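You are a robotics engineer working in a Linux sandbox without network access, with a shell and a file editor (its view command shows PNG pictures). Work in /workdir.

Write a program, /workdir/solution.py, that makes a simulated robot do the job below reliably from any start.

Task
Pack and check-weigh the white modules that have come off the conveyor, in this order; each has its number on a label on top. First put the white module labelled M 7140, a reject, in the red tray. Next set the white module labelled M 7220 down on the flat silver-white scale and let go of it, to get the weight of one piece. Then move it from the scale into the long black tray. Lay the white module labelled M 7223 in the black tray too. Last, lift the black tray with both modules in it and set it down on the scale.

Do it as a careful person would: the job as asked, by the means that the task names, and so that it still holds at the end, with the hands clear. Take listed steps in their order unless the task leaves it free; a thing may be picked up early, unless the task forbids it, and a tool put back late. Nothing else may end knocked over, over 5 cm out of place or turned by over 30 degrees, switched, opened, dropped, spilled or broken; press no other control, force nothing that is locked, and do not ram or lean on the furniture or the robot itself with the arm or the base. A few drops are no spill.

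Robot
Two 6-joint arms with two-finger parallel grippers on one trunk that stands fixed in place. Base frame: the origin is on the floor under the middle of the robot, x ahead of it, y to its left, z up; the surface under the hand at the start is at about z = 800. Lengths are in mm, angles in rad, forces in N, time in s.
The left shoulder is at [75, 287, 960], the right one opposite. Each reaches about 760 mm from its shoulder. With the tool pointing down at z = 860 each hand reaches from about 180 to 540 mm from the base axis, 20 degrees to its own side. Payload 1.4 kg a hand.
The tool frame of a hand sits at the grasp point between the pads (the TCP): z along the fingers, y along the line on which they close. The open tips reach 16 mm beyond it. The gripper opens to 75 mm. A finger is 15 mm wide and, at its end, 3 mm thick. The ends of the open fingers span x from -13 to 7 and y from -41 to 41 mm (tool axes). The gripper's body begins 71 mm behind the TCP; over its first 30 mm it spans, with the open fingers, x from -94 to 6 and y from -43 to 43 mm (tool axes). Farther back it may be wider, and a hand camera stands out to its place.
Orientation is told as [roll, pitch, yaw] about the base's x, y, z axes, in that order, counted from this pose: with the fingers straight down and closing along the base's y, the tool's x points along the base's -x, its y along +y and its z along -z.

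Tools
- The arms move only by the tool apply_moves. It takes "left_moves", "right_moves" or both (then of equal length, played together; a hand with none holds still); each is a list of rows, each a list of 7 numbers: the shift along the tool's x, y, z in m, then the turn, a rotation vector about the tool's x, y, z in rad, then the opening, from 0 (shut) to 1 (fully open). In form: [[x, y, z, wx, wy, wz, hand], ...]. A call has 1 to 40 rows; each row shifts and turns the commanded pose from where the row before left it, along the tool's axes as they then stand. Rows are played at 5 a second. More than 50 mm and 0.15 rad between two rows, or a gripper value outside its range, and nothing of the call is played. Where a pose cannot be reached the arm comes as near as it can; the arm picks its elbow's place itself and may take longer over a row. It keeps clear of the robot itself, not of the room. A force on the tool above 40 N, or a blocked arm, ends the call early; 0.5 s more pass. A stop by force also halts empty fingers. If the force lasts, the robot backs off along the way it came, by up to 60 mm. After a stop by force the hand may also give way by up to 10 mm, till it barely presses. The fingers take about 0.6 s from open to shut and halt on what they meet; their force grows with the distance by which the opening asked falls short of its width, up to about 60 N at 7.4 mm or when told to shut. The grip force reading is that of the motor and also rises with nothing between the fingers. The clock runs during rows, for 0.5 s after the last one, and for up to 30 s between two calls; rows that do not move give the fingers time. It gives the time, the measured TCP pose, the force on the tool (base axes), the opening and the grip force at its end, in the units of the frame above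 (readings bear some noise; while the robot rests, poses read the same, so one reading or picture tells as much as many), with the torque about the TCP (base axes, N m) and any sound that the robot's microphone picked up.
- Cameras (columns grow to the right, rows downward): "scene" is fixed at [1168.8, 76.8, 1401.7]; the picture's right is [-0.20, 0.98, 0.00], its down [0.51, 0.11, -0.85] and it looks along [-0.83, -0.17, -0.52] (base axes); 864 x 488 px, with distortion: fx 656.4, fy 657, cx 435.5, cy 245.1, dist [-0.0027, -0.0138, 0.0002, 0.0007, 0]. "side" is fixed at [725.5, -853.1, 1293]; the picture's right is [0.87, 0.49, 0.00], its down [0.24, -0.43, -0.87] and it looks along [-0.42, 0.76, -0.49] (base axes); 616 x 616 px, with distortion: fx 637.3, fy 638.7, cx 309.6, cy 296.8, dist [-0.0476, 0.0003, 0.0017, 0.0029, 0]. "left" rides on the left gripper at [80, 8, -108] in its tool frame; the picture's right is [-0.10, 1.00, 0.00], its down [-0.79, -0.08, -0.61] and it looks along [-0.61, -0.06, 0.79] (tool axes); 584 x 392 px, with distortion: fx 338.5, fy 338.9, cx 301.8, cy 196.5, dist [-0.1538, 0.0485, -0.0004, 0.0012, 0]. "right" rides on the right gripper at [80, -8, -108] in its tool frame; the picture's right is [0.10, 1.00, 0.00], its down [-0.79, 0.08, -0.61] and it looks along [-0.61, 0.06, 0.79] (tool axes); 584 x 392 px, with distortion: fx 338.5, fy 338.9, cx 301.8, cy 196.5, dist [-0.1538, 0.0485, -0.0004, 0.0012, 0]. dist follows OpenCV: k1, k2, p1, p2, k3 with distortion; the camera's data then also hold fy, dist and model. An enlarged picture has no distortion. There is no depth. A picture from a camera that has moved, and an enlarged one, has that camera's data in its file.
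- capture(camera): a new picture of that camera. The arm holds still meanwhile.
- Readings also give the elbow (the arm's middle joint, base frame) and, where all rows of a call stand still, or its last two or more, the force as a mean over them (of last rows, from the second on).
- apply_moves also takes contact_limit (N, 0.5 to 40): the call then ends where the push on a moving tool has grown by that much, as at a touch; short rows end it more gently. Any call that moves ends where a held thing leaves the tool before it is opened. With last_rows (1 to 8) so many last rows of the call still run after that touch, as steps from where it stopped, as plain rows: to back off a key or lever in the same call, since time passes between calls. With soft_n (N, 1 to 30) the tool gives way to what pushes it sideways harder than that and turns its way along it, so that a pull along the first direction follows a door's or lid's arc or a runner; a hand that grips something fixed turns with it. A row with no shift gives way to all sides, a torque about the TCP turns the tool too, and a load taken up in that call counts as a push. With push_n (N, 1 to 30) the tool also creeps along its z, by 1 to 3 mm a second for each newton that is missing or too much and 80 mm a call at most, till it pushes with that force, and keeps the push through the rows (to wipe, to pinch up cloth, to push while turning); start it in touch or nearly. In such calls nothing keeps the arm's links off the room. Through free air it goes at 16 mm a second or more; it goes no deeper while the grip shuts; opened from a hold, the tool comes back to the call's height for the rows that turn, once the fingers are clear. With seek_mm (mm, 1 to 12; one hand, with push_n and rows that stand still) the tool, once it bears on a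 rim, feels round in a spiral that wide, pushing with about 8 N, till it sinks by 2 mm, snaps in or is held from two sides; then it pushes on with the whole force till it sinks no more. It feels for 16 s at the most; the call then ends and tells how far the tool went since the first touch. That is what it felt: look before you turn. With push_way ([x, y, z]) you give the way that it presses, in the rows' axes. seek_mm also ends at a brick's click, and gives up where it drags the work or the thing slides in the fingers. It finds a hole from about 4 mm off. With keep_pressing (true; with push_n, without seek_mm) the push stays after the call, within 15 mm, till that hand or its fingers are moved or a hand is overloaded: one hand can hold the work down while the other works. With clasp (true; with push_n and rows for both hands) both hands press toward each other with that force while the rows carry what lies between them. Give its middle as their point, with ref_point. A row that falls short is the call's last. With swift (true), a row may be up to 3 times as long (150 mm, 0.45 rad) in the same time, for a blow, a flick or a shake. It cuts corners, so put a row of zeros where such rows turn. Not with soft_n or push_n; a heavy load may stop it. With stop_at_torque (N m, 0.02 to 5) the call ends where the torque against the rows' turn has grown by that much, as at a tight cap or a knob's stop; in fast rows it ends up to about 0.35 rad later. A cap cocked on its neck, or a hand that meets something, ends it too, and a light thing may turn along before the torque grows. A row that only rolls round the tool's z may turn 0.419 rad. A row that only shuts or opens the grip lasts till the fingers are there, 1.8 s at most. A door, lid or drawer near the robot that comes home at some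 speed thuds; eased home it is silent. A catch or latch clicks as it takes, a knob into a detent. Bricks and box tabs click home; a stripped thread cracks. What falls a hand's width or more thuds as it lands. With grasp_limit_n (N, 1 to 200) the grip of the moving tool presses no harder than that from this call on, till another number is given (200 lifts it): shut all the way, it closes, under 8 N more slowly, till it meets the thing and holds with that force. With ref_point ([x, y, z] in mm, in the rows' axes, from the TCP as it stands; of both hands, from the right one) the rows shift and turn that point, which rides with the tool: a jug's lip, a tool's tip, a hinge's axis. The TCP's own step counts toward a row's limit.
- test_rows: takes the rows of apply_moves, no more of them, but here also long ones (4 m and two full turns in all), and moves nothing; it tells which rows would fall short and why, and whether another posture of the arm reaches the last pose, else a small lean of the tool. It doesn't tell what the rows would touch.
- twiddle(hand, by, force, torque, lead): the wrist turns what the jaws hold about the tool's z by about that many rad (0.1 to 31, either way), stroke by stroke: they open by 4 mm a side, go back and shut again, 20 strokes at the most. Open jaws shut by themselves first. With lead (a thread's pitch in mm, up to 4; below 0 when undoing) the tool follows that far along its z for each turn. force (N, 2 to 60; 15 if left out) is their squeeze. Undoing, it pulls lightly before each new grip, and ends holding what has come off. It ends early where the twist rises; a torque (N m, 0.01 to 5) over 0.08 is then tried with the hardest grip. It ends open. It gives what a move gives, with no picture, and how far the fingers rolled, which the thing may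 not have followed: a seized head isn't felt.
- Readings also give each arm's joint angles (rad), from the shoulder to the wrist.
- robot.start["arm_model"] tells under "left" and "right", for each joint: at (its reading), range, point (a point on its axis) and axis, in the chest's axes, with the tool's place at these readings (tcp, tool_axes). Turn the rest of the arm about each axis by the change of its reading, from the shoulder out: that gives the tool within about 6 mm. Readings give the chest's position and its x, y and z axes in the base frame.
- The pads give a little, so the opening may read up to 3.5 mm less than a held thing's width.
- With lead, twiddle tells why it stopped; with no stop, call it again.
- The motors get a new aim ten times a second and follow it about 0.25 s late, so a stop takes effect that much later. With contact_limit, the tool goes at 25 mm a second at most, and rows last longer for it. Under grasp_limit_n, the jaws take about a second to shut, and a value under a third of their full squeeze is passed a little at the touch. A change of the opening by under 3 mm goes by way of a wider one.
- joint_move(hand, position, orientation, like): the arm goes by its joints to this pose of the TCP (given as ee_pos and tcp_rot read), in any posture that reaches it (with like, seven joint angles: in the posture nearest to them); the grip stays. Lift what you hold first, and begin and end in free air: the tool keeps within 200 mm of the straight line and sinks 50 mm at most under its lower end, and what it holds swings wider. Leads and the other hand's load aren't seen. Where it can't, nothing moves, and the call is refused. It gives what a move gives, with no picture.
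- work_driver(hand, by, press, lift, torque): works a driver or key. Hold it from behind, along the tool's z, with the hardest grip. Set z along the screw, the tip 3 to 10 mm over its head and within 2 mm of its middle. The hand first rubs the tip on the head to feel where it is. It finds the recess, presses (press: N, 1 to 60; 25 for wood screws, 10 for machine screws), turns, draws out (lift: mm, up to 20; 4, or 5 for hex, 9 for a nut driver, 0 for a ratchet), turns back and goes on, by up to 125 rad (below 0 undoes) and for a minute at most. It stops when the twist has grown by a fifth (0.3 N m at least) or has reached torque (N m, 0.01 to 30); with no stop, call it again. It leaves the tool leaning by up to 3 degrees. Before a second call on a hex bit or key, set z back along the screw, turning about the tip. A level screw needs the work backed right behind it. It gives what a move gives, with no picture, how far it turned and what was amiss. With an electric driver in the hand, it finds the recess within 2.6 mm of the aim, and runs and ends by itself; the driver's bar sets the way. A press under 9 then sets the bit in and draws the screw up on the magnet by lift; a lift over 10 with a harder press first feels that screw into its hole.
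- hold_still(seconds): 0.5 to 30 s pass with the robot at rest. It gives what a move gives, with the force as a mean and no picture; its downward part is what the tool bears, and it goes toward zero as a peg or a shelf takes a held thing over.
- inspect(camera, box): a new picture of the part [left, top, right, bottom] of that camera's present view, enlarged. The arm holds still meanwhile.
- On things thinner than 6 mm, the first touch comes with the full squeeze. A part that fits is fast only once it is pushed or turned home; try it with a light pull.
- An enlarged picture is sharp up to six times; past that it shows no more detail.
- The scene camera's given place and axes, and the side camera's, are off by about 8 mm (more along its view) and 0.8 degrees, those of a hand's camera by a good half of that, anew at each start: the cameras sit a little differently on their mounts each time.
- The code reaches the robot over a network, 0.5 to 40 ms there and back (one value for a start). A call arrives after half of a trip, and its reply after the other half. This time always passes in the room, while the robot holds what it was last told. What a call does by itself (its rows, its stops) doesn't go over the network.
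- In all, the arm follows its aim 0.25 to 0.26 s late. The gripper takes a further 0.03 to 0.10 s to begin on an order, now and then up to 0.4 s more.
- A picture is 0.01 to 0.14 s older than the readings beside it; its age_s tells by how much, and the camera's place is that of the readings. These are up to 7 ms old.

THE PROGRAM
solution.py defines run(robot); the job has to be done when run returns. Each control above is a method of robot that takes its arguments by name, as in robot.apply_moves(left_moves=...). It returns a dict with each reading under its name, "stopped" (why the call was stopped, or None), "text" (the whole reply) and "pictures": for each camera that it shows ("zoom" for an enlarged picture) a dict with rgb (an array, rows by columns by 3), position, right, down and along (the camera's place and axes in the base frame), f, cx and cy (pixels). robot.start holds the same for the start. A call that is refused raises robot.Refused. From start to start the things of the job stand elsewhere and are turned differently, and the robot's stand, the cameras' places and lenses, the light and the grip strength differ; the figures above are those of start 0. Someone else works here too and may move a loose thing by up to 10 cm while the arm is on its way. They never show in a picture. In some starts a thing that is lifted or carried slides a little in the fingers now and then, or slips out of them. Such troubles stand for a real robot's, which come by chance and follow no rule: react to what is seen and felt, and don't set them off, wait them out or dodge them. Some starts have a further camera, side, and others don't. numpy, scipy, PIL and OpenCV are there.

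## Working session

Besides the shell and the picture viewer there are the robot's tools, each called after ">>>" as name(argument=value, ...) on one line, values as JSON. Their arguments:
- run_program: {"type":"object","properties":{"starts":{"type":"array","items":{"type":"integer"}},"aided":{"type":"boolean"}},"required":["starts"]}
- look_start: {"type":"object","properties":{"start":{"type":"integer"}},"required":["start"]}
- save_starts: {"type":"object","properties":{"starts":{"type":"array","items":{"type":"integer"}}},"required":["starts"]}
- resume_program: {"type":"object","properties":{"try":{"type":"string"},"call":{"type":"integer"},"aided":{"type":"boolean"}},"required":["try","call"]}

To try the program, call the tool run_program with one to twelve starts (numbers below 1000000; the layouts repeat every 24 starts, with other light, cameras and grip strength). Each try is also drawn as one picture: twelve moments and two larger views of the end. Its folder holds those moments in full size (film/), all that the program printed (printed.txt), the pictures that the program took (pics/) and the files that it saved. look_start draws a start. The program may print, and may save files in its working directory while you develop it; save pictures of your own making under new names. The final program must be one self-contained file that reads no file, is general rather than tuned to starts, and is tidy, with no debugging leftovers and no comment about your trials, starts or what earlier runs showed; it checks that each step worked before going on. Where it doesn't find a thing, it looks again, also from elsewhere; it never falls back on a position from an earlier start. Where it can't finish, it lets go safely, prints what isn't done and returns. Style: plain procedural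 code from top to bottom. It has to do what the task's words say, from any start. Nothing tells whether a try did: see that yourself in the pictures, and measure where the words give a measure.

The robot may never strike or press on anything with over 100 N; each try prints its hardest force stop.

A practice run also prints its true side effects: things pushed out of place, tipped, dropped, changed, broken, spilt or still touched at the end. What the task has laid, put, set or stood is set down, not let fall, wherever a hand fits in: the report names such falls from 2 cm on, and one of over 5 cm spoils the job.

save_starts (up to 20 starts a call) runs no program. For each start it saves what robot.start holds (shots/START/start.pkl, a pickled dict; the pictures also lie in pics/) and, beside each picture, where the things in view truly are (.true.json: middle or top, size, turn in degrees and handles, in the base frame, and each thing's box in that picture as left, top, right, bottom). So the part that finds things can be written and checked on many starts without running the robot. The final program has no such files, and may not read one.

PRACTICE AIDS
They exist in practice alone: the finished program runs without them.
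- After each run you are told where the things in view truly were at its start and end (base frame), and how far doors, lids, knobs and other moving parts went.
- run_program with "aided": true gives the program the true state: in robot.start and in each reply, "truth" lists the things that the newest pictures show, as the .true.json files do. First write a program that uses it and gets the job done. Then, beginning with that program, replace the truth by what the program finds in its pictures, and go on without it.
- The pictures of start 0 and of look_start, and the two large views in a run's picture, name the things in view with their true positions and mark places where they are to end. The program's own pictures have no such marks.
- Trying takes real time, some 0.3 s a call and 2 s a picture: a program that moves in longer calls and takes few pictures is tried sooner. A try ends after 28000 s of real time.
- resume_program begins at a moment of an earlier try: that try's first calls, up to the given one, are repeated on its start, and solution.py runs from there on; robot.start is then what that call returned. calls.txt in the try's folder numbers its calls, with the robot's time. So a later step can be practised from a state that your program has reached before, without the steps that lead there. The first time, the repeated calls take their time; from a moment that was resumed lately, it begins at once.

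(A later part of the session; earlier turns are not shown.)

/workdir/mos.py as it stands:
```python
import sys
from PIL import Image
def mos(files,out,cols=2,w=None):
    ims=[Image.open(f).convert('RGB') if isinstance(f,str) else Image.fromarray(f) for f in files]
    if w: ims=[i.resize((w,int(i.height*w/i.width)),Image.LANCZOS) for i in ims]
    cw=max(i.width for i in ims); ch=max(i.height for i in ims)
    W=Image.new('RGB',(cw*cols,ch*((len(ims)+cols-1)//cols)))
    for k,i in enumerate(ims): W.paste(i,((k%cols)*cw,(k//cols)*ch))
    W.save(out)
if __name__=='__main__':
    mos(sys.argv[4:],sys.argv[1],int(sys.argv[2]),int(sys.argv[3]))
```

```bash
cd /workdir; ls; ls dev src runs; cat src/p0_head.py src/p1_shapes.py
```

```text
dev
mos.py
pics
runs
shots
solution.py
src
start0
summ.py
dev:
avg.pkl
e1.py
e2.py
explib.py
f1.py
f2.py
f3.py
g1.py
g2.py
g3.py
g4.py
g5.py
g6.py
kin0.py
kinpart.py
lg.py
lib.py
reach.py
t1.py
tops.pkl
v0.py
v1.py
v2.py

runs:
003_start0
004_start22
005_start22
006_start11
006_start20
006_start7

src:
p0_head.py
p1_shapes.py
p2_vision.py
"""Pack and check-weigh the radio modules. Lengths in mm, angles in rad, base frame."""
from math import atan2, cos, pi, radians, sin

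import cv2
import numpy as np

REJECT, SAMPLE, SECOND = "7140", "7220", "7223"

TABLE = 800.0
UP = np.array([0.0, 0.0, 1.0])
HANDS = ("left", "right")


# ---------------------------------------------------------------- geometry

def rot(vector):
    return cv2.Rodrigues(np.asarray(vector, float))[0]


def rotvec(R):
    return cv2.Rodrigues(R)[0].ravel()


def turn(yaw):
    return rot([0, 0, yaw])


def yaw_of(R):
    return atan2(R[1, 0] - R[0, 1], R[0, 0] + R[1, 1])


def wrap(angle, period=2 * pi):
    return (angle + period / 2) % period - period / 2


def norm(vector):
    return float(np.linalg.norm(vector))


def tool_rot(roll, pitch, yaw):
    return turn(yaw) @ rot([0, pitch, 0]) @ rot([roll, 0, 0]) @ np.diag([-1.0, 1.0, -1.0])


def nearest_rotation(rows):
    u, _, vt = np.linalg.svd(np.array(rows, float))
    return u @ vt


# ---------------------------------------------------------------- what the things look like
# Each shape has its origin in the middle of its underside and x along its length.
# "hull" spans its outline. "lines" are edges within it, (from, to, normal of the face, sign):
# with sign 1 the brighter side is on the right, with sign 0 it may be either.

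def ring(a, b, radius, z, n=4):
    corners = enumerate([(1, 1), (-1, 1), (-1, -1), (1, -1)])
    return [(sx * (a - radius) + radius * cos(w), sy * (b - radius) + radius * sin(w), z)
            for k, (sx, sy) in corners for w in np.linspace(k * pi / 2, (k + 1) * pi / 2, n)]


def loop(points, sign=1):
    return [(a, b, UP, sign) for a, b in zip(points, points[1:] + points[:1])]


def patch(x0, x1, y0, y1, z, sign=1):
    return loop([(x0, y0, z), (x1, y0, z), (x1, y1, z), (x0, y1, z)], sign)


def tray_shape(a, b, height):
    hull = ring(a, b, 10, height - 1) + ring(a, b, 10, height - 4) + ring(a - 2.5, b - 2.5, 7, 1)
    return dict(half=(a, b), height=height, period=pi, sign=1, gap=4, firm=0.025,
                hull=np.array(hull), lines=[], fine=[])


def finger_outline(side, opening):
    """Outline of one finger as its hand camera sees it, in tool axes."""
    y = opening / 2
    points = [(7.8, y + 21, -48.5), (7.8, y + 6.3, -13), (6.8, y + 2, 15.3),
              (6.8, y, 15.3), (-5.7, y, 17), (-35.5, y, -24.5)]
    return (np.array(points) * [1, side, 1])[::side]


GROOVE = 18.5
SHAPES = {
    "module": dict(
        half=(50, 31), height=30, period=2 * pi, sign=-1, gap=3, firm=0.012,
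        hull=np.array(ring(50, 31, 0.5, 1, 2) + ring(50, 31, 0.5, 14, 2)
                      + ring(50, 31, 5, 26, 2) + ring(45.5, 26.5, 0, 30, 1)),
        lines=[((50, 25, GROOVE), (50, -25, GROOVE), (1, 0, 0), 1),
               ((-50, -25, GROOVE), (-50, 25, GROOVE), (-1, 0, 0), 1),
               ((-44, 31, GROOVE), (44, 31, GROOVE), (0, 1, 0), 1),
               ((44, -31, GROOVE), (-44, -31, GROOVE), (0, -1, 0), 1)]
        + patch(-34, -2.5, -2, 6.5, 30.3)[1:],
        fine=[edge for x in 18 + 4.52 * np.arange(6) for edge in patch(x - 0.85, x + 0.85, -17, 17, 30)]),
    "red": tray_shape(72.5, 67.5, 25),
    "black": tray_shape(145, 67.5, 22),
    "scale": dict(
        half=(110, 85), height=18, period=2 * pi, sign=0, gap=4, firm=0.012,
        hull=np.array(ring(110, 85, 20, 12, 5) + ring(110, 85, 20, 17, 5)),
        lines=patch(-98, -74, -30, 30, 18, 0)
        + loop([(x - 86, y - 55, z) for x, y, z in ring(9.5, 9.5, 9.5, 20, 3)[::3]]),
        fine=[]),
}
# The print on a module's lid as blocks of ink: x from, x to, y from, y to, darkness.
PRINT = [(16, 43, -17, 17, 0.13), (-37.5, 1, 11, 14.6, 0.35), (-34, -2.5, -2.3, 6.6, 0.45),
         (-30, -6, -5, -2.3, 0.25), (-33, -26, -14.5, -7.8, 0.45), (-23, -3, -14.5, -7.8, 0.38)]
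```

```bash
cd /workdir; cat src/p2_vision.py; cat dev/lib.py dev/lg.py dev/t1.py
```

```text
# ---------------------------------------------------------------- pictures

def make_view(picture):
    """A picture without distortion, with its camera and a mask of the usable pixels."""
    rgb = picture["rgb"]
    height, width = rgb.shape[:2]
    K = np.array([[picture["f"], 0, picture["cx"]],
                  [0, picture.get("fy", picture["f"]), picture["cy"]], [0, 0, 1]])
    usable = np.ones((height, width), np.float32)
    if "dist" in picture:
        pad = int(0.06 * width)
        wider = K + [[0, 0, pad], [0, 0, pad], [0, 0, 0]]
        mx, my = cv2.initUndistortRectifyMap(K, np.array(picture["dist"], float), None, wider,
                                             (width + 2 * pad, height + 2 * pad), cv2.CV_32FC1)
        rgb = cv2.remap(rgb, mx, my, cv2.INTER_CUBIC, borderMode=cv2.BORDER_REPLICATE)
        usable = ((mx > 2) & (mx < width - 3) & (my > 2) & (my < height - 3)).astype(np.float32)
        K = wider
    return dict(rgb=rgb.astype(np.float32), usable=usable, K=K, p=np.array(picture["position"], float),
                R=nearest_rotation([picture["right"], picture["down"], picture["along"]]))


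def project(view, points):
    seen = (np.asarray(points, float) - view["p"]) @ view["R"].T @ view["K"].T
    return seen[..., :2] / np.maximum(seen[..., 2:], 1)


def pixels_per_mm(view, point):
    return view["K"][0, 0] / max((point - view["p"]) @ view["R"][2], 60)


def hide(view, points, margin=5):
    """Mark what lies behind a convex body as not usable."""
    outline = cv2.convexHull(np.clip(project(view, points), -9999, 9999).astype(np.int32))
    cv2.fillConvexPoly(view["usable"], outline, 0)
    cv2.polylines(view["usable"], [outline], True, 0, 2 * margin)


def flatten(view, image, R, centre, half, step):
    """The image as seen squarely on a plane: columns along its x, rows along its y."""
    n = np.round(np.array(half) / step).astype(int)
    corner = centre - step * (R[:, :2] @ n) - view["p"]
    H = view["K"] @ view["R"] @ np.c_[R[:, :2] * step, corner]
    return cv2.warpPerspective(image, H, (2 * int(n[0]) + 1, 2 * int(n[1]) + 1),
                               flags=cv2.INTER_LINEAR | cv2.WARP_INVERSE_MAP)


def sample(image, at):
    at = np.clip(at, -9999, 9999).astype(np.float32)
    return cv2.remap(image, at[..., 0], at[..., 1], cv2.INTER_LINEAR)


def contrast(view, kind):
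    """Two channels in which the edges of this kind of thing show; the first one gives their sign."""
    r, g, b = cv2.split(view["rgb"] + 20)
    if kind == "red":
        return cv2.merge([np.log((g + b) / (2 * r)), 0 * r])
    if kind == "fingers":
        return cv2.merge([np.log(np.maximum(r, g)), 0 * r])
    return cv2.merge([np.log(r + g + b), 2 * np.log(g / r)])


# ---------------------------------------------------------------- fitting a shape to a picture

def edge_points(view, shape, R, t, fine):
    """Points on the edges in view, their pixels, their normals in the picture and their signs."""
    eye = R.T @ (view["p"] - t)
    lines = [(a, b, sign) for a, b, face, sign in shape["lines"] + (shape["fine"] if fine else [])
             if np.dot(eye - a, face) > 0.2 * norm(eye - a)]
    hull = shape["hull"]
    if len(hull):
        order = cv2.convexHull(project(view, hull @ R.T + t).astype(np.float32), clockwise=True,
                               returnPoints=False).ravel()
        lines += [(a, b, shape["sign"]) for a, b in zip(hull[order], hull[np.roll(order, -1)])
                  if fine or not shape["fine"] or max(a[2], b[2]) > 5]
    a, b, sign = (np.array(column, float) for column in zip(*lines))
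    count = np.round(np.linalg.norm(b - a, axis=1) / shape["gap"]).astype(int)
    line = np.repeat(np.arange(len(a)), count)
    share = (np.arange(len(line)) - np.repeat(np.cumsum(count) - count, count) + 0.5) / count[line]
    points = a[line] + (b - a)[line] * share[:, None]
    pixels = project(view, points @ R.T + t)
    way = project(view, (points + 0.01 * (b - a)[line]) @ R.T + t) - pixels
    way /= np.linalg.norm(way, axis=1)[:, None] + 1e-9
    return points, pixels, np.c_[-way[:, 1], way[:, 0]], sign[line]


def find_edges(view, image, pixels, normals, signs, reach, scale):
    """Offsets and strengths of the edges met along each normal, and which points are in view."""
    blur = max(0.7, reach / 9)
    image = cv2.GaussianBlur(image, (0, 0), blur)
    steps = np.arange(-reach - 2, reach + 3)
    at = pixels[:, None] + steps[None, :, None] * normals[:, None]
    aside = normals[:, None, ::-1] * [1, -1] * max(1, 0.6 * scale)
    profile = sum(sample(image, at + k * aside) for k in (-1, 0, 1)) / 3
    usable = sample(view["usable"], at) > 0.99
    slope = (profile[:, 2:] - profile[:, :-2]) * blur / 1.4
    slope = np.where(signs[:, None] == 0, np.linalg.norm(slope, axis=2), slope[..., 0] * signs[:, None])
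    before, here, after = slope[:, :-2], slope[:, 1:-1], slope[:, 2:]
    peak = (here >= before) & (here > after) & (here > 0.004) & usable[:, 4:] & usable[:, :-4]
    offset = steps[2:-2] + 0.5 * (before - after) / np.minimum(before - 2 * here + after, -1e-6)
    seen = usable[:, reach] & usable[:, reach + 4]
    return offset, np.where(peak & seen[:, None], here, 0), seen


def fit(view, image, shape, R, t, prior, widths):
    """Draw a pose onto the edges of the picture, looking ever less far (mm) for them.

    prior is (R, t, spread of x, y, z and of the turns about them). The result's "score" is the
    share of the visible edge that was met, "seen" the share of the edge that is visible.
    """
    prior_R, prior_t, spread = prior
    stiffness = 1 / np.array(spread, float) ** 2
    for width in widths:
        scale = pixels_per_mm(view, t)
        reach = int(max(3, width * scale + 0.5))
        points, pixels, normals, signs = edge_points(view, shape, R, t, width <= 2 and scale > 1.3)
        offset, slope, seen = find_edges(view, image, pixels, normals, signs, reach, scale)
        if seen.sum() < 12:
            return dict(R=R, t=t, score=0.0, seen=0.0)
        strength = slope / (slope + shape["firm"])
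        moved, rows = np.zeros(len(points)), np.arange(len(points))
        for share in (0.7, 0.5, 0.4, 0.3, 0.25, 0.2):
            miss = offset - moved[:, None]
            closeness = 1 / (1 + (miss / max(0.8, share * reach)) ** 2)
            best = (strength * closeness).argmax(1)
            weight = (strength * closeness ** 2)[rows, best] / max(3, 0.7 * reach) ** 2
            levers = points @ R.T
            local = (levers + t - view["p"]) @ view["R"].T
            depth = np.maximum(local[:, 2:], 1)
            pull = np.c_[normals, -(normals * local[:, :2] / depth).sum(1)] * view["K"][0, 0] / depth @ view["R"]
            J = np.c_[pull, np.cross(levers, pull)]
            drift = np.r_[t - prior_t, rotvec(R @ prior_R.T)]
            step = np.linalg.solve(J.T @ (J * weight[:, None]) + np.diag(stiffness),
                                   J.T @ (weight * miss[rows, best]) - stiffness * drift)
            t, R = t + step[:3], rot(step[3:]) @ R
            moved = ((project(view, points @ R.T + t) - pixels) * normals).sum(1)
    met = (strength * np.exp(-0.5 * ((offset - moved[:, None]) / max(1.2, 0.7 * scale)) ** 2)).max(1)
    return dict(R=R, t=t, score=float(met[seen].mean()), seen=float(seen.mean()))


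# ---------------------------------------------------------------- searching for a shape

def peaks(scores, yaws, centre, step, count, apart):
    """The best places in a stack of score maps (one for each yaw) as (score, place, yaw)."""
    best, which = scores.max(0), scores.argmax(0)
    middle = (np.array(best.shape[::-1]) - 1) / 2
    found = []
    for _ in range(count):
        _, score, _, (column, row) = cv2.minMaxLoc(best)
        shift = step * (np.array([column, row]) - middle)
        found.append((score, centre + np.r_[shift, 0], yaws[which[row, column]]))
        cv2.circle(best, (column, row), int(apart / step), -9, -1)
    return found


def search_outline(view, kind, centre, half, yaws, count):
    """Places on a level surface where the outline of a tray or of the scale may be."""
    shape, step = SHAPES[kind], 3.0
    a, b = shape["half"]
    n, pad = np.round(np.array(half) / step).astype(int), int(np.hypot(a, b) / step) + 2
    image = cv2.GaussianBlur(contrast(view, kind), (0, 0), max(0.5, pixels_per_mm(view, centre)))
    ys, xs = np.mgrid[-n[1] - pad:n[1] + pad + 1, -n[0] - pad:n[0] + pad + 1] * step
    layers = []
    for z in (shape["height"] - 2, 2 if shape["sign"] else 12):
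        plane = (np.eye(3), centre + z * UP, (n + pad) * step, step)
        level = cv2.GaussianBlur(flatten(view, image, *plane), (0, 0), 1.0)
        usable = cv2.erode(flatten(view, view["usable"], *plane), np.ones((5, 5))) > 0.99
        gx, gy = cv2.Sobel(level, cv2.CV_32F, 1, 0) / 8, cv2.Sobel(level, cv2.CV_32F, 0, 1) / 8
        if shape["sign"]:
            gx, gy = gx[..., :1], gy[..., :1]
        layers.append((gx, gy, np.sqrt((gx ** 2 + gy ** 2).sum(2)) + 1e-6, usable))
    away = np.dstack([xs + centre[0] - view["p"][0], ys + centre[1] - view["p"][1]])
    marks = [(x, y, side) for side, (nx, ny) in enumerate([(1, 0), (0, 1), (-1, 0), (0, -1)])
             for s in np.arange(12 - (b if nx else a), (b if nx else a) - 8, 9)
             for x, y in [(nx * a + abs(ny) * s, ny * b + abs(nx) * s)]]
    if kind == "scale":
        marks += [(-86 + 9.5 * cos(k * pi / 2), -55 + 9.5 * sin(k * pi / 2), k) for k in range(4)] * 3
        marks += [(x, y, 0) for x in (-98, -74) for y in range(-24, 25, 12)]
    scores = np.zeros((len(yaws), 2 * n[1] + 1, 2 * n[0] + 1), np.float32)
    for score, yaw in zip(scores, yaws):
        evidence = []
        for side in range(4):
            nx, ny = cos(yaw + side * pi / 2), sin(yaw + side * pi / 2)
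            maps = []
            for gx, gy, size, usable in layers:
                along = gx * nx + gy * ny
                along = np.maximum(along[..., 0], 0) if shape["sign"] else np.linalg.norm(along, axis=2)
                maps.append(np.where(usable, (along / size) ** 6 * size / (size + 2 * shape["firm"]), 0.2))
            evidence.append(np.where(away @ [nx, ny] > 0, *maps))
        for x, y, side in marks:
            column, row = np.round(turn(yaw)[:2, :2] @ [x, y] / step).astype(int) + pad
            score += evidence[side][row:row + score.shape[0], column:column + score.shape[1]] / len(marks)
    return peaks(scores, yaws, centre, step, count, 20)


def print_pattern(yaw, step, border):
    """Brightness of a module's lid, and of the darker ground within border of it, with its mask."""
    n = int((60 + border) / step)
    ys, xs = np.mgrid[-3 * n - 1:3 * n + 2, -3 * n - 1:3 * n + 2] * step / 3
    x, y = cos(yaw) * xs + sin(yaw) * ys, cos(yaw) * ys - sin(yaw) * xs
    outside = np.maximum(np.abs(x) - 49, np.abs(y) - 30)
    light = np.where(outside > 0, 0.7, 1.0)
    for x0, x1, y0, y1, darkness in PRINT:
        light[(x > x0) & (x < x1) & (y > y0) & (y < y1)] = 1 - darkness * (0.5 if border > 0 else 1)
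    light = cv2.GaussianBlur(np.where(outside < border, light, 0.7 if border > 0 else 1), (0, 0), 2.5)
    return light[1::3, 1::3].astype(np.float32), (outside[1::3, 1::3] < border).astype(np.float32)


def search_lid(view, centre, half, yaws, count, level=np.eye(3), border=-4):
    """Places where a module may stand on a plane through centre, told by its print."""
    step = 2.5 if border > 0 else 2.0
    pad = int((60 + border) / step)
    plane = (level, centre + 30 * level[:, 2], (np.round(np.array(half) / step) + pad) * step, step)
    grey = cv2.GaussianBlur(view["rgb"].mean(2), (0, 0), max(0.3, 0.8 * pixels_per_mm(view, centre)))
    usable = (flatten(view, view["usable"], *plane) > 0.99).astype(np.float32)
    light = flatten(view, grey, *plane) / 255 * usable
    scores = []
    for yaw in yaws:
        pattern, mask = print_pattern(yaw, step, border)
        pattern = (pattern - np.average(pattern, weights=mask)) * mask
        area, total, squares, ink, product = (
            cv2.matchTemplate(image, kernel, cv2.TM_CCORR) for image, kernel in
            [(usable, mask), (light, mask), (light ** 2, mask), (usable, pattern), (light, pattern)])
        mean = total / np.maximum(area, 1)
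        variance = np.maximum(squares - total * mean, 0) + mask.sum() * 0.02 ** 2
        scores.append((product - ink * mean) / np.sqrt(variance) / norm(pattern))
    return [(score, centre + level @ (place - centre), yaw)
            for score, place, yaw in peaks(np.array(scores), yaws, centre, step, count, 40)]


def likeness(view, kind, R, t):
    """How well the face of a fitted shape looks as that of its kind does, from 0 to 1."""
    a, b = SHAPES[kind]["half"]
    step = 2.0
    plane = (R, t + SHAPES[kind]["height"] * R[:, 2], (a + 24, b + 24), step)
    smooth = cv2.GaussianBlur(view["rgb"], (0, 0), max(0.3, 0.8 * pixels_per_mm(view, t)))
    face = flatten(view, smooth, *plane) + 1
    usable = flatten(view, view["usable"], *plane) > 0.99
    grey = face.mean(2)
    y, x = (np.indices(grey.shape).T - (np.array(grey.shape) - 1) / 2).T * step
    outside = np.maximum(np.abs(x) - a, np.abs(y) - b)
    inner, around = usable & (outside < -6), usable & (outside > 8)
    if inner.sum() < 100 or around.sum() < 50:
        return 0.0
    if kind == "red":
        return min(1.0, 2 * np.mean(face[inner][:, 0] > 1.4 * face[inner][:, 1]))
    if kind == "black":
        dark = (face.max(2) < 0.65 * np.percentile(grey[around], 70))[inner]
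        return min(1.0, 2 * dark.mean())
    if kind == "module":
        ink = np.zeros_like(grey)
        for x0, x1, y0, y1, darkness in PRINT:
            ink[(x > x0) & (x < x1) & (y > y0) & (y < y1)] = darkness
        ink, light = cv2.GaussianBlur(ink, (0, 0), 1.2)[inner], cv2.GaussianBlur(grey, (0, 0), 0.8)[inner]
        match = -np.mean((ink - ink.mean()) * (light - light.mean())) / (ink.std() + 1e-6) / (light.std() + 1)
        white = np.percentile(light, 70) / np.percentile(grey[around], 50)
        return float(np.clip(match / 0.7, 0, 1) * np.clip((white - 0.6) / 0.3, 0, 1))
    pan = inner & (x > -65)
    rough = np.abs(cv2.Laplacian(cv2.GaussianBlur(np.log(grey), (0, 0), 1), cv2.CV_32F))
    plain = np.mean(rough[pan] < 0.012) * np.mean(grey[pan] > 0.45 * np.median(grey[around])) if pan.any() else 0.5
    spot = np.hypot(x + 86, y + 55)
    button = 0.6
    if usable[spot < 18].all():
        button = np.clip(3 * (1 - np.median(grey[spot < 9]) / np.median(grey[(spot > 12) & (spot < 18)])), 0, 1)
    return float(min(1.0, plain / 0.8) * (0.5 + 0.5 * button))


import glob,pickle,json,sys,time
sys.path.insert(0,'/workdir')
for _f in sorted(glob.glob('/workdir/src/p*.py')): exec(compile(open(_f).read(),_f,'exec'))
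from lg import lg
from mos import mos
from kin0 import load
NAMES={'red':'reject tray','black':'parts tray','scale':'kitchen scale','module':'radio module'}
def truth(th,kind): return [(np.r_[x['centre'][:2],x['foot_top_z'][0]],radians(x['yaw']+(90 if kind=='scale' else 0))) for x in th if x['name']==NAMES[kind]]
def draw(v,things,im=None):
    if im is None: im=np.clip(v['rgb'],0,255).astype(np.uint8).copy(); im[v['usable']==0]=im[v['usable']==0]//2+np.uint8([0,0,60])
    for kind,f in things:
        _,uv,_,_=edge_points(v,SHAPES[kind] if isinstance(kind,str) else kind,f['R'],f['t'],True)
        for p in np.clip(uv,-9999,9999): cv2.circle(im,(int(p[0]*16),int(p[1]*16)),14,(0,230,0),-1,cv2.LINE_AA,4)
    return im
import pickle,glob,sys
sys.path.insert(0,'/workdir')
from mos import mos
def lg(n):
    a=str(n).split('_'); return pickle.load(open(glob.glob(f'/workdir/runs/{int(a[0]):03d}_start{a[1] if len(a)>1 else "*"}/log.pkl')[0],'rb'))
if __name__=='__main__':
    L=lg(sys.argv[1])['log']
    if len(sys.argv)==2: print(' '.join(f"{i}:{x['cam'][0]}:{x['tag']}" for i,x in enumerate(L)))
    else: mos([L[int(i)]['pic']['rgb'] for i in sys.argv[4:]],'/workdir/pics/a.png',int(sys.argv[2]),int(sys.argv[3]))
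from lib import *
C=np.array([520,0,800.]);H=(250,620)
cam=sys.argv[1]
res={}
for s in range(0,40):
    st,th=load(s); v=make_view(st['pictures'][cam]); o=f'{s:2d}'
    for kind in('red','black','scale','module'):
        if kind=='module': c=search_lid(v,C,H,np.radians(np.arange(0,360,10)),14,border=7)
        else: c=search_outline(v,kind,C,H,np.radians(np.arange(0,360 if kind=='scale' else 180,6 if kind!='black' else 4)),6)
        img=contrast(v,kind); F=[]
        for sc,p,y0 in c:
          for y in((y0,y0+pi) if kind in('module','scale') else (y0,)):
            f=fit(v,img,SHAPES[kind],turn(y),p,(turn(y),p,[20,20,8,.01,.01,.3]),(6,4,3)); lk=likeness(v,kind,f['R'],f['t'])
            f['t']=v['p']+(f['t']-v['p'])*(800-v['p'][2])/(f['t'][2]-v['p'][2])
            F.append((f['score']*f['seen']**.5*lk,f['score'],lk,sc,f))
        T=truth(th,kind)
        if not T: continue
        bad=[x for x in F if min(norm(x[4]['t']-t[0]) for t in T)>=60 ]; bad=max(bad,key=lambda x:x[0]) if bad else (0,0,0,0,dict(t=np.zeros(3)))
        for t in T:
            g=[x for x in F if norm(x[4]['t']-t[0])<60]; g=max(g,key=lambda x:x[0]) if g else None
            dy=np.degrees(wrap(yaw_of(g[4]['R'])-t[1],SHAPES[kind]['period'])) if g else 0
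            res.setdefault(kind,[]).append((g[0] if g else 0,bad[0]))
            if not g or g[0]<bad[0]+.12 or abs(dy)>6 or g[0]<.35: print(s,kind,t[0],np.round(g[:4],2) if g else None,f'dyaw {dy:.0f}','bad',np.round(bad[:4],2),bad[4]['t'].round())
for k,r in res.items(): print(k,np.percentile(np.array(r)[:,0],[0,10,50]).round(2),np.percentile(np.array(r)[:,1],[50,90,100]).round(2))
```

```bash
cd /workdir; cat dev/kin0.py dev/explib.py dev/e1.py dev/f1.py dev/f3.py
```

```text
import numpy as np, cv2, pickle, json
from math import sin, cos, pi, radians, degrees, atan2
DOWN=np.diag([-1.,1,-1])
def rot(v): return cv2.Rodrigues(np.asarray(v,float))[0]
def rotvec(R): return cv2.Rodrigues(R)[0].ravel()
def tool_rot(roll,pitch,yaw): return rot([0,0,yaw])@rot([0,pitch,0])@rot([roll,0,0])@DOWN
J=[0,1,3,4,5,6]
def make_arm(start,hand):
    m=start['arm_model'][hand]; c=np.array([0,0,960.])
    ax=np.array(m['axis'])[J]; ax/=np.linalg.norm(ax,axis=1)[:,None]
    u,_,vt=np.linalg.svd(np.array(m['tool_axes']).T)
    return dict(at=np.array(m['at'])[J],range=np.array(m['range'])[J],point=np.array(m['point'])[J]+c,axis=ax,tcp=np.array(m['tcp'])+c,R=u@vt)
def fk(a,q):
    R=np.eye(3);t=np.zeros(3);P=[];A=[]
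    for p,w,d in zip(a['point'],a['axis'],q-a['at']):
        P.append(R@p+t);A.append(R@w)
        S=rot(w*d); t=R@(p-S@p)+t; R=R@S
    return R@a['tcp']+t,R@a['R'],np.array(P),np.array(A)
def ik(a,p,R,q=None,m=0.1):
    lo,hi=a['range'][:,0]+m,a['range'][:,1]-m; hi=hi.copy();hi[2]=2.5
    if q is None:
        d=p-a['point'][0]; az=atan2(d[1],d[0]); yaw=atan2(-R[1,1-1],-R[0,0])
        s=a['axis'][0,2]
        q=np.array([s*az,0.9,1.7,0.8,1.57,((yaw-az+pi)%(2*pi)-pi)*a['axis'][5,2]]); q=np.clip(q,lo,hi)
    for i in range(30):
        t,S,P,A=fk(a,q); e=np.r_[p-t,200*rotvec(R@S.T)]
        if np.linalg.norm(e)<.2: break
        Jm=np.c_[np.cross(A,t-P),200*A].T
        dq=np.linalg.solve(Jm.T@Jm+100*np.eye(6),Jm.T@e); dq*=min(1,.5/np.abs(dq).max())
        q=np.clip(q+dq,lo,hi)
    return q,np.linalg.norm(e)
def load(s):
    st=pickle.load(open(f'/workdir/shots/{s}/start.pkl','rb'))
    th={}
    for c in st['pictures']:
        for x in json.load(open(f'/workdir/shots/{s}/pics/000_{c}.true.json'))['things']:
            th[(x['name'],tuple(x.get('centre',x.get('top'))))]=x
    return st,list(th.values())
import numpy as np, cv2, pickle, json
from math import sin, cos, pi, radians, degrees, atan2
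LOG=[]
S={}
UP=np.array([0,0,1.])
def keep(r,tag):
    if 'left_ee_pos' in r: S['r']=r
    if r.get('truth'): S['truth']=r['truth']
    if r.get('stopped'): print('   STOP',tag,r['stopped'])
    return r
def pose(h):
    r=S['r']; return np.array(r[h+'_ee_pos']),tool_rot(*r[h+'_tcp_rot'])
def go(robot,h,ways,grip,step=30,turn=0.12,**kw):
    p,R=pose(h); rows=[]
    for p1,R1 in ways:
        w=rotvec(R.T@R1); n=max(1,int(np.ceil(max(np.linalg.norm(p1-p)/step,np.linalg.norm(w)/turn))))
        for i in range(n):
            rows.append([*(R.T@(p1-p)/n/1000),*(w/n),grip]); R=R@rot(w/n)
        p=p1
    for i in range(0,len(rows),40):
        r=keep(robot.apply_moves(**{h+'_moves':[[float(x) for x in row] for row in rows[i:i+40]]},**kw),'go')
        if r['stopped']: break
    return r
def grip(robot,h,g,n=3,**kw):
    return keep(robot.apply_moves(**{h+'_moves':[[0,0,0,0,0,0,g]]*n},**kw),'grip')
def snap(robot,cam,tag,box=None):
    r=robot.capture(camera=cam) if box is None else robot.inspect(camera=cam,box=box)
    keep(r,tag); LOG.append(dict(tag=tag,cam=cam,box=box,pic=list(r['pictures'].values())[0],truth=r.get('truth'),read={k:v for k,v in S['r'].items() if k not in('pictures','truth','text','arm_model')}))
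    return r
def say(h,tag):
    r=S['r']; print(f"{tag:14s} t={r['t']} p={r[h+'_ee_pos']} rot={np.round(np.degrees(r[h+'_tcp_rot']),1)} F={r[h+'_contact_force']} M={r[h+'_moment']} w={r[h+'_grip_width']} gf={r[h+'_grasp_force']}")
def things(name): return [x for x in S['truth'] if x['name']==name]
def short(x): return f"{x['centre']} yaw {x['yaw']} tilt {x['tilt']} z {x['foot_top_z']}"
def dump(robot): pickle.dump(dict(log=LOG,start=robot.start),open('log.pkl','wb'))
def Rt(yaw,lean=0,roll=0): return tool_rot(radians(roll),-radians(lean),radians(yaw))
def pickyaw(a,p,yaws,lean):
    c=[(abs(q[5]),y) for y in yaws for q,e in [ik(a,p,Rt(y,lean))] if e<1]
    return (min(c)[1]+180)%360-180
def pick(robot,h,m,lean,tag):
    p=np.array(m['centre'])+[0,0,8]; y=pickyaw(S['A'][h],p,[m['yaw'],m['yaw']+180],lean); R=Rt(y,lean)
    go(robot,h,[(p-R[:,2]*90,R)],1); go(robot,h,[(p-R[:,2]*90,R)],1); say(h,tag+' hover'); snap(robot,h,tag+' hover'); snap(robot,h,tag+' hoverz',[150,0,450,200])
    go(robot,h,[(p-R[:,2]*35,R)],1);snap(robot,h,tag+' near')
    go(robot,h,[(p,R)],1,step=8); say(h,tag+' at'); print('   target',p); snap(robot,h,tag+' at')
    grip(robot,h,0,5); say(h,tag+' shut')
    go(robot,h,[(p+UP*50,R)],0,step=15); say(h,tag+' up'); snap(robot,h,tag+' up'); snap(robot,'scene',tag+' up')
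    print('   ',[short(x) for x in things('radio module') if x['centre'][2]>840])
def place(robot,h,p,y,lean,tag):
    R=Rt(y,lean); hv=p-R[:,2]*40+UP*35
    go(robot,h,[(hv,R)],0); go(robot,h,[(hv,R)],0); say(h,tag+' hover'); snap(robot,h,tag+' hover')
    go(robot,h,[(p+UP*30,R)],0); snap(robot,h,tag+' above'); snap(robot,'scene',tag+' above');say(h,tag+' above')
    print('   ',[short(x) for x in things('radio module') if x['centre'][2]>835])
    go(robot,h,[(p-UP*15,R)],0,step=4,contact_limit=8); say(h,tag+' touch'); print('   target',p)
    grip(robot,h,1,4); say(h,tag+' open')
    go(robot,h,[(pose(h)[0]-R[:,2]*90,R)],1,step=15); snap(robot,h,tag+' after'); snap(robot,'scene',tag+' after')
    print('   ',[short(x) for x in things('radio module')])
def run(robot):
    keep(robot.start,'start'); S['A']={h:make_arm(robot.start,h) for h in('left','right')}
    try:
        mods=sorted(things('radio module'),key=lambda x:x['centre'][1]); tr=things('parts tray')[0]; pan=things('kitchen scale pan')[0]; red=things('red reject tray')[0]
        ty=(tr['yaw'])%180; u=np.array([cos(radians(ty)),sin(radians(ty)),0]); n=np.array([u[1],-u[0],0]); c=np.array(tr['centre'])+[0,0,16]
        go(robot,'left',[(np.array([300,380,1000.]),Rt(0))],1)
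        go(robot,'right',[(np.array([300,-250,1000.]),Rt(0))],1)
        pick(robot,'right',mods[0],15,'m0')
        p=np.array(red['top'])+[0,0,23]
        place(robot,'right',p,pickyaw(S['A']['right'],p,[red['yaw']+90*k for k in range(4)],15),15,'red')
        go(robot,'right',[(np.array([300,-380,1000.]),Rt(0))],1)
        pick(robot,'left',mods[2],0,'m2')
        place(robot,'left',np.array(pan['top'])+[0,0,23],0,0,'scale')
        m=[x for x in things('radio module') if x['centre'][2]>828 and x['centre'][1]>100][0]
        pick(robot,'left',m,30,'m2b')
        place(robot,'left',c+85*u,ty-90,30,'slotL')
        go(robot,'left',[(np.array([300,380,1000.]),Rt(0))],1)
        pick(robot,'right',mods[1],25,'m1')
        place(robot,'right',c-85*u,ty-90,25,'slotR')
        go(robot,'right',[(np.array([300,-380,1000.]),Rt(0))],1)
        h='left'; p=c-65*n; p[2]=824; R=Rt(ty-180,15)
        go(robot,h,[(p-R[:,2]*90,R)],.6); go(robot,h,[(p-R[:,2]*90,R)],.6); say(h,'rim hover'); snap(robot,h,'rim hover')
        go(robot,h,[(p+UP*30,R)],.6);snap(robot,h,'rim near')
        go(robot,h,[(p-UP*10,R)],.6,step=4,contact_limit=4); say(h,'rim touch')
        p=pose(h)[0]+UP*3; go(robot,h,[(p,R)],.6); say(h,'rim at');snap(robot,h,'rim at')
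        grip(robot,h,0,5); say(h,'rim shut')
        go(robot,h,[(p+UP*50,R)],0,step=8); say(h,'rim up'); snap(robot,h,'rim up'); snap(robot,'scene','rim up'); print('   ',[short(x) for x in things('parts tray')])
        p2=np.array(pan['top'])+[-65,0,p[2]-800]; R=Rt(-90,15)
        go(robot,h,[(p2+UP*32,R)],0,step=15); say(h,'over scale'); snap(robot,h,'over scale'); snap(robot,'scene','over scale'); snap(robot,'side','over scale'); print('   ',[short(x) for x in things('parts tray')])
        go(robot,h,[(p2-UP*10,R)],0,step=4,contact_limit=8); say(h,'touch'); print(p2)
        snap(robot,'scene','touch'); print('   ',[short(x) for x in things('parts tray')])
        grip(robot,h,.5,4); go(robot,h,[(pose(h)[0]-R[:,2]*90,R)],.5,step=15); snap(robot,h,'end')
        go(robot,'left',[(np.array([300,380,1000.]),Rt(0))],1); snap(robot,'left','end');snap(robot,'scene','end')
    finally: dump(robot)
from v2 import *
def toolview(pic,read,h):
    v=straighten(pic); R=tool_rot(*read[h+'_tcp_rot']); v['p']=R.T@(v['p']-read[h+'_ee_pos']); v['R']=v['R']@R; return v
def back(v,uv,axis,val):
    d=np.c_[uv,np.ones(len(uv))]@np.linalg.inv(v['K']).T@v['R']; return v['p']+d*((val-v['p'][axis])/d[:,axis])[:,None]
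if __name__=='__main__':
  for h in('left','right'):
    V=[]
    for s in range(40):
        st,_=load(s); V.append(toolview(st['pictures'][h],st,h))
    tips=[]
    for v in V:
        g=v['rgb'].max(2); m=(g<.55*np.percentile(g[100:250],70)).astype(np.uint8); o=[]
        for sy in(-1,1):
            c=project(v,[-3,sy*38.5,16]); seed=project(v,[-2,sy*44,-15]).astype(int)
            x0,y0=(c-[30,35]).astype(int); sub=m[y0:y0+75,x0:x0+60]; n,lab=cv2.connectedComponents(sub)
            k=np.bincount(lab[-5:].ravel())[1:].argmax()+1 if lab[-5:].any() else 1
            ys,xs=np.nonzero(lab==k); o+=[xs[ys<=ys.min()+1].mean()+x0-c[0],ys.min()+y0-c[1]] if len(ys) else [np.nan]*2
        tips.append(o)
    tips=np.array(tips); good=(tips[:,[1,3]]>-30).all(1); print(h,good.sum(),np.round(np.mean(tips[good],0),1),np.round(np.std(tips[good],0),1))
    ims=[]
    for k in np.argsort(np.abs(tips-np.mean(tips[good],0)).sum(1))[:2]:
        v=V[k]; print(k,tips[k]); im=v['rgb'].astype(np.uint8)[150:420,100:580].copy(); im=cv2.resize(im,None,fx=2,fy=2,interpolation=cv2.INTER_CUBIC)
        for x in range(100,580,50): cv2.putText(im,str(x),((x-100)*2,12),0,.4,(255,0,0)); cv2.line(im,((x-100)*2,0),((x-100)*2,540),(255,255,0),1)
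        for y in range(150,420,50): cv2.putText(im,str(y),(0,(y-150)*2),0,.4,(255,0,0)); cv2.line(im,(0,(y-150)*2),(960,(y-150)*2),(255,255,0),1)
        ims.append(im)
    if h=='left': a=ims
  mos(a+ims,'../pics/a.png',2)
from f1 import *
def fm(p,g=37.5):
    xa,za,xb,zb,xc,zc,yo,yd,zd,ye,ze=p
    pts=np.array([[xc,g,zc],[xb,g,zb],[xa,g,za],[xa,g+yo,za],[6,g+yd,zd],[6,g+ye,ze]])
    a=[(pts[i+1],pts[i]) for i in range(5)]; q=pts*[1,-1,1]; b=[(q[i],q[i+1]) for i in range(5)]
    return dict(hull=np.array([[0,0,0],[0,.1,0],[.1,0,0.]]),lines=a+b,sign=1,gap=2,weak=.01,firm=.03)
V=[]
for h in('left','right'):
    for s in range(40):
        st,_=load(s); v=toolview(st['pictures'][h],st,h); V.append((v,np.log(v['rgb'].max(2)+20)))
p=np.array([5,16,-8,19,-40,-25,1.5,5,-11,21,-50.])
I=np.eye(3)
def full(p):
    M=fm(p); return [max((fit(v,img,M,I,np.array([dx,dy,0.]),0,.005,4,[(5,1),(2,1),(1,1)]) for dx in(-3,3) for dy in(-3,3)),key=lambda r:r[2]) for v,img in V]
F=full(p); print(np.mean([f[2] for f in F]))
def total(p):
    M=fm(p); G=[fit(v,img,M,f[0],f[1],0,.005,4,[(1.5,1)]) for (v,img),f in zip(V,F)]
    return np.mean([g[2] for g in G])-.003*(np.mean([g[1] for g in G],0)**2).sum()
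for st in(2,1,.5,.25):
    b=total(p)
    for k in range(len(p)):
        for sg in(1,-1):
            ok=False
            while True:
                q=p.copy();q[k]+=sg*st*(.4 if k in(6,7) else 1);c=total(q)
                if c>b+2e-4: p,b,ok=q,c,True
                else: break
            if ok: break
    F=full(p); T=np.array([f[1] for f in F]); print(round(b,3),np.round(p,2).tolist(),T.mean(0).round(1),T.std(0).round(1),np.round(np.percentile([f[2] for f in F],[0,5,50]),2))
print(np.degrees([rotvec(f[0]) for f in F]).std(0))
```

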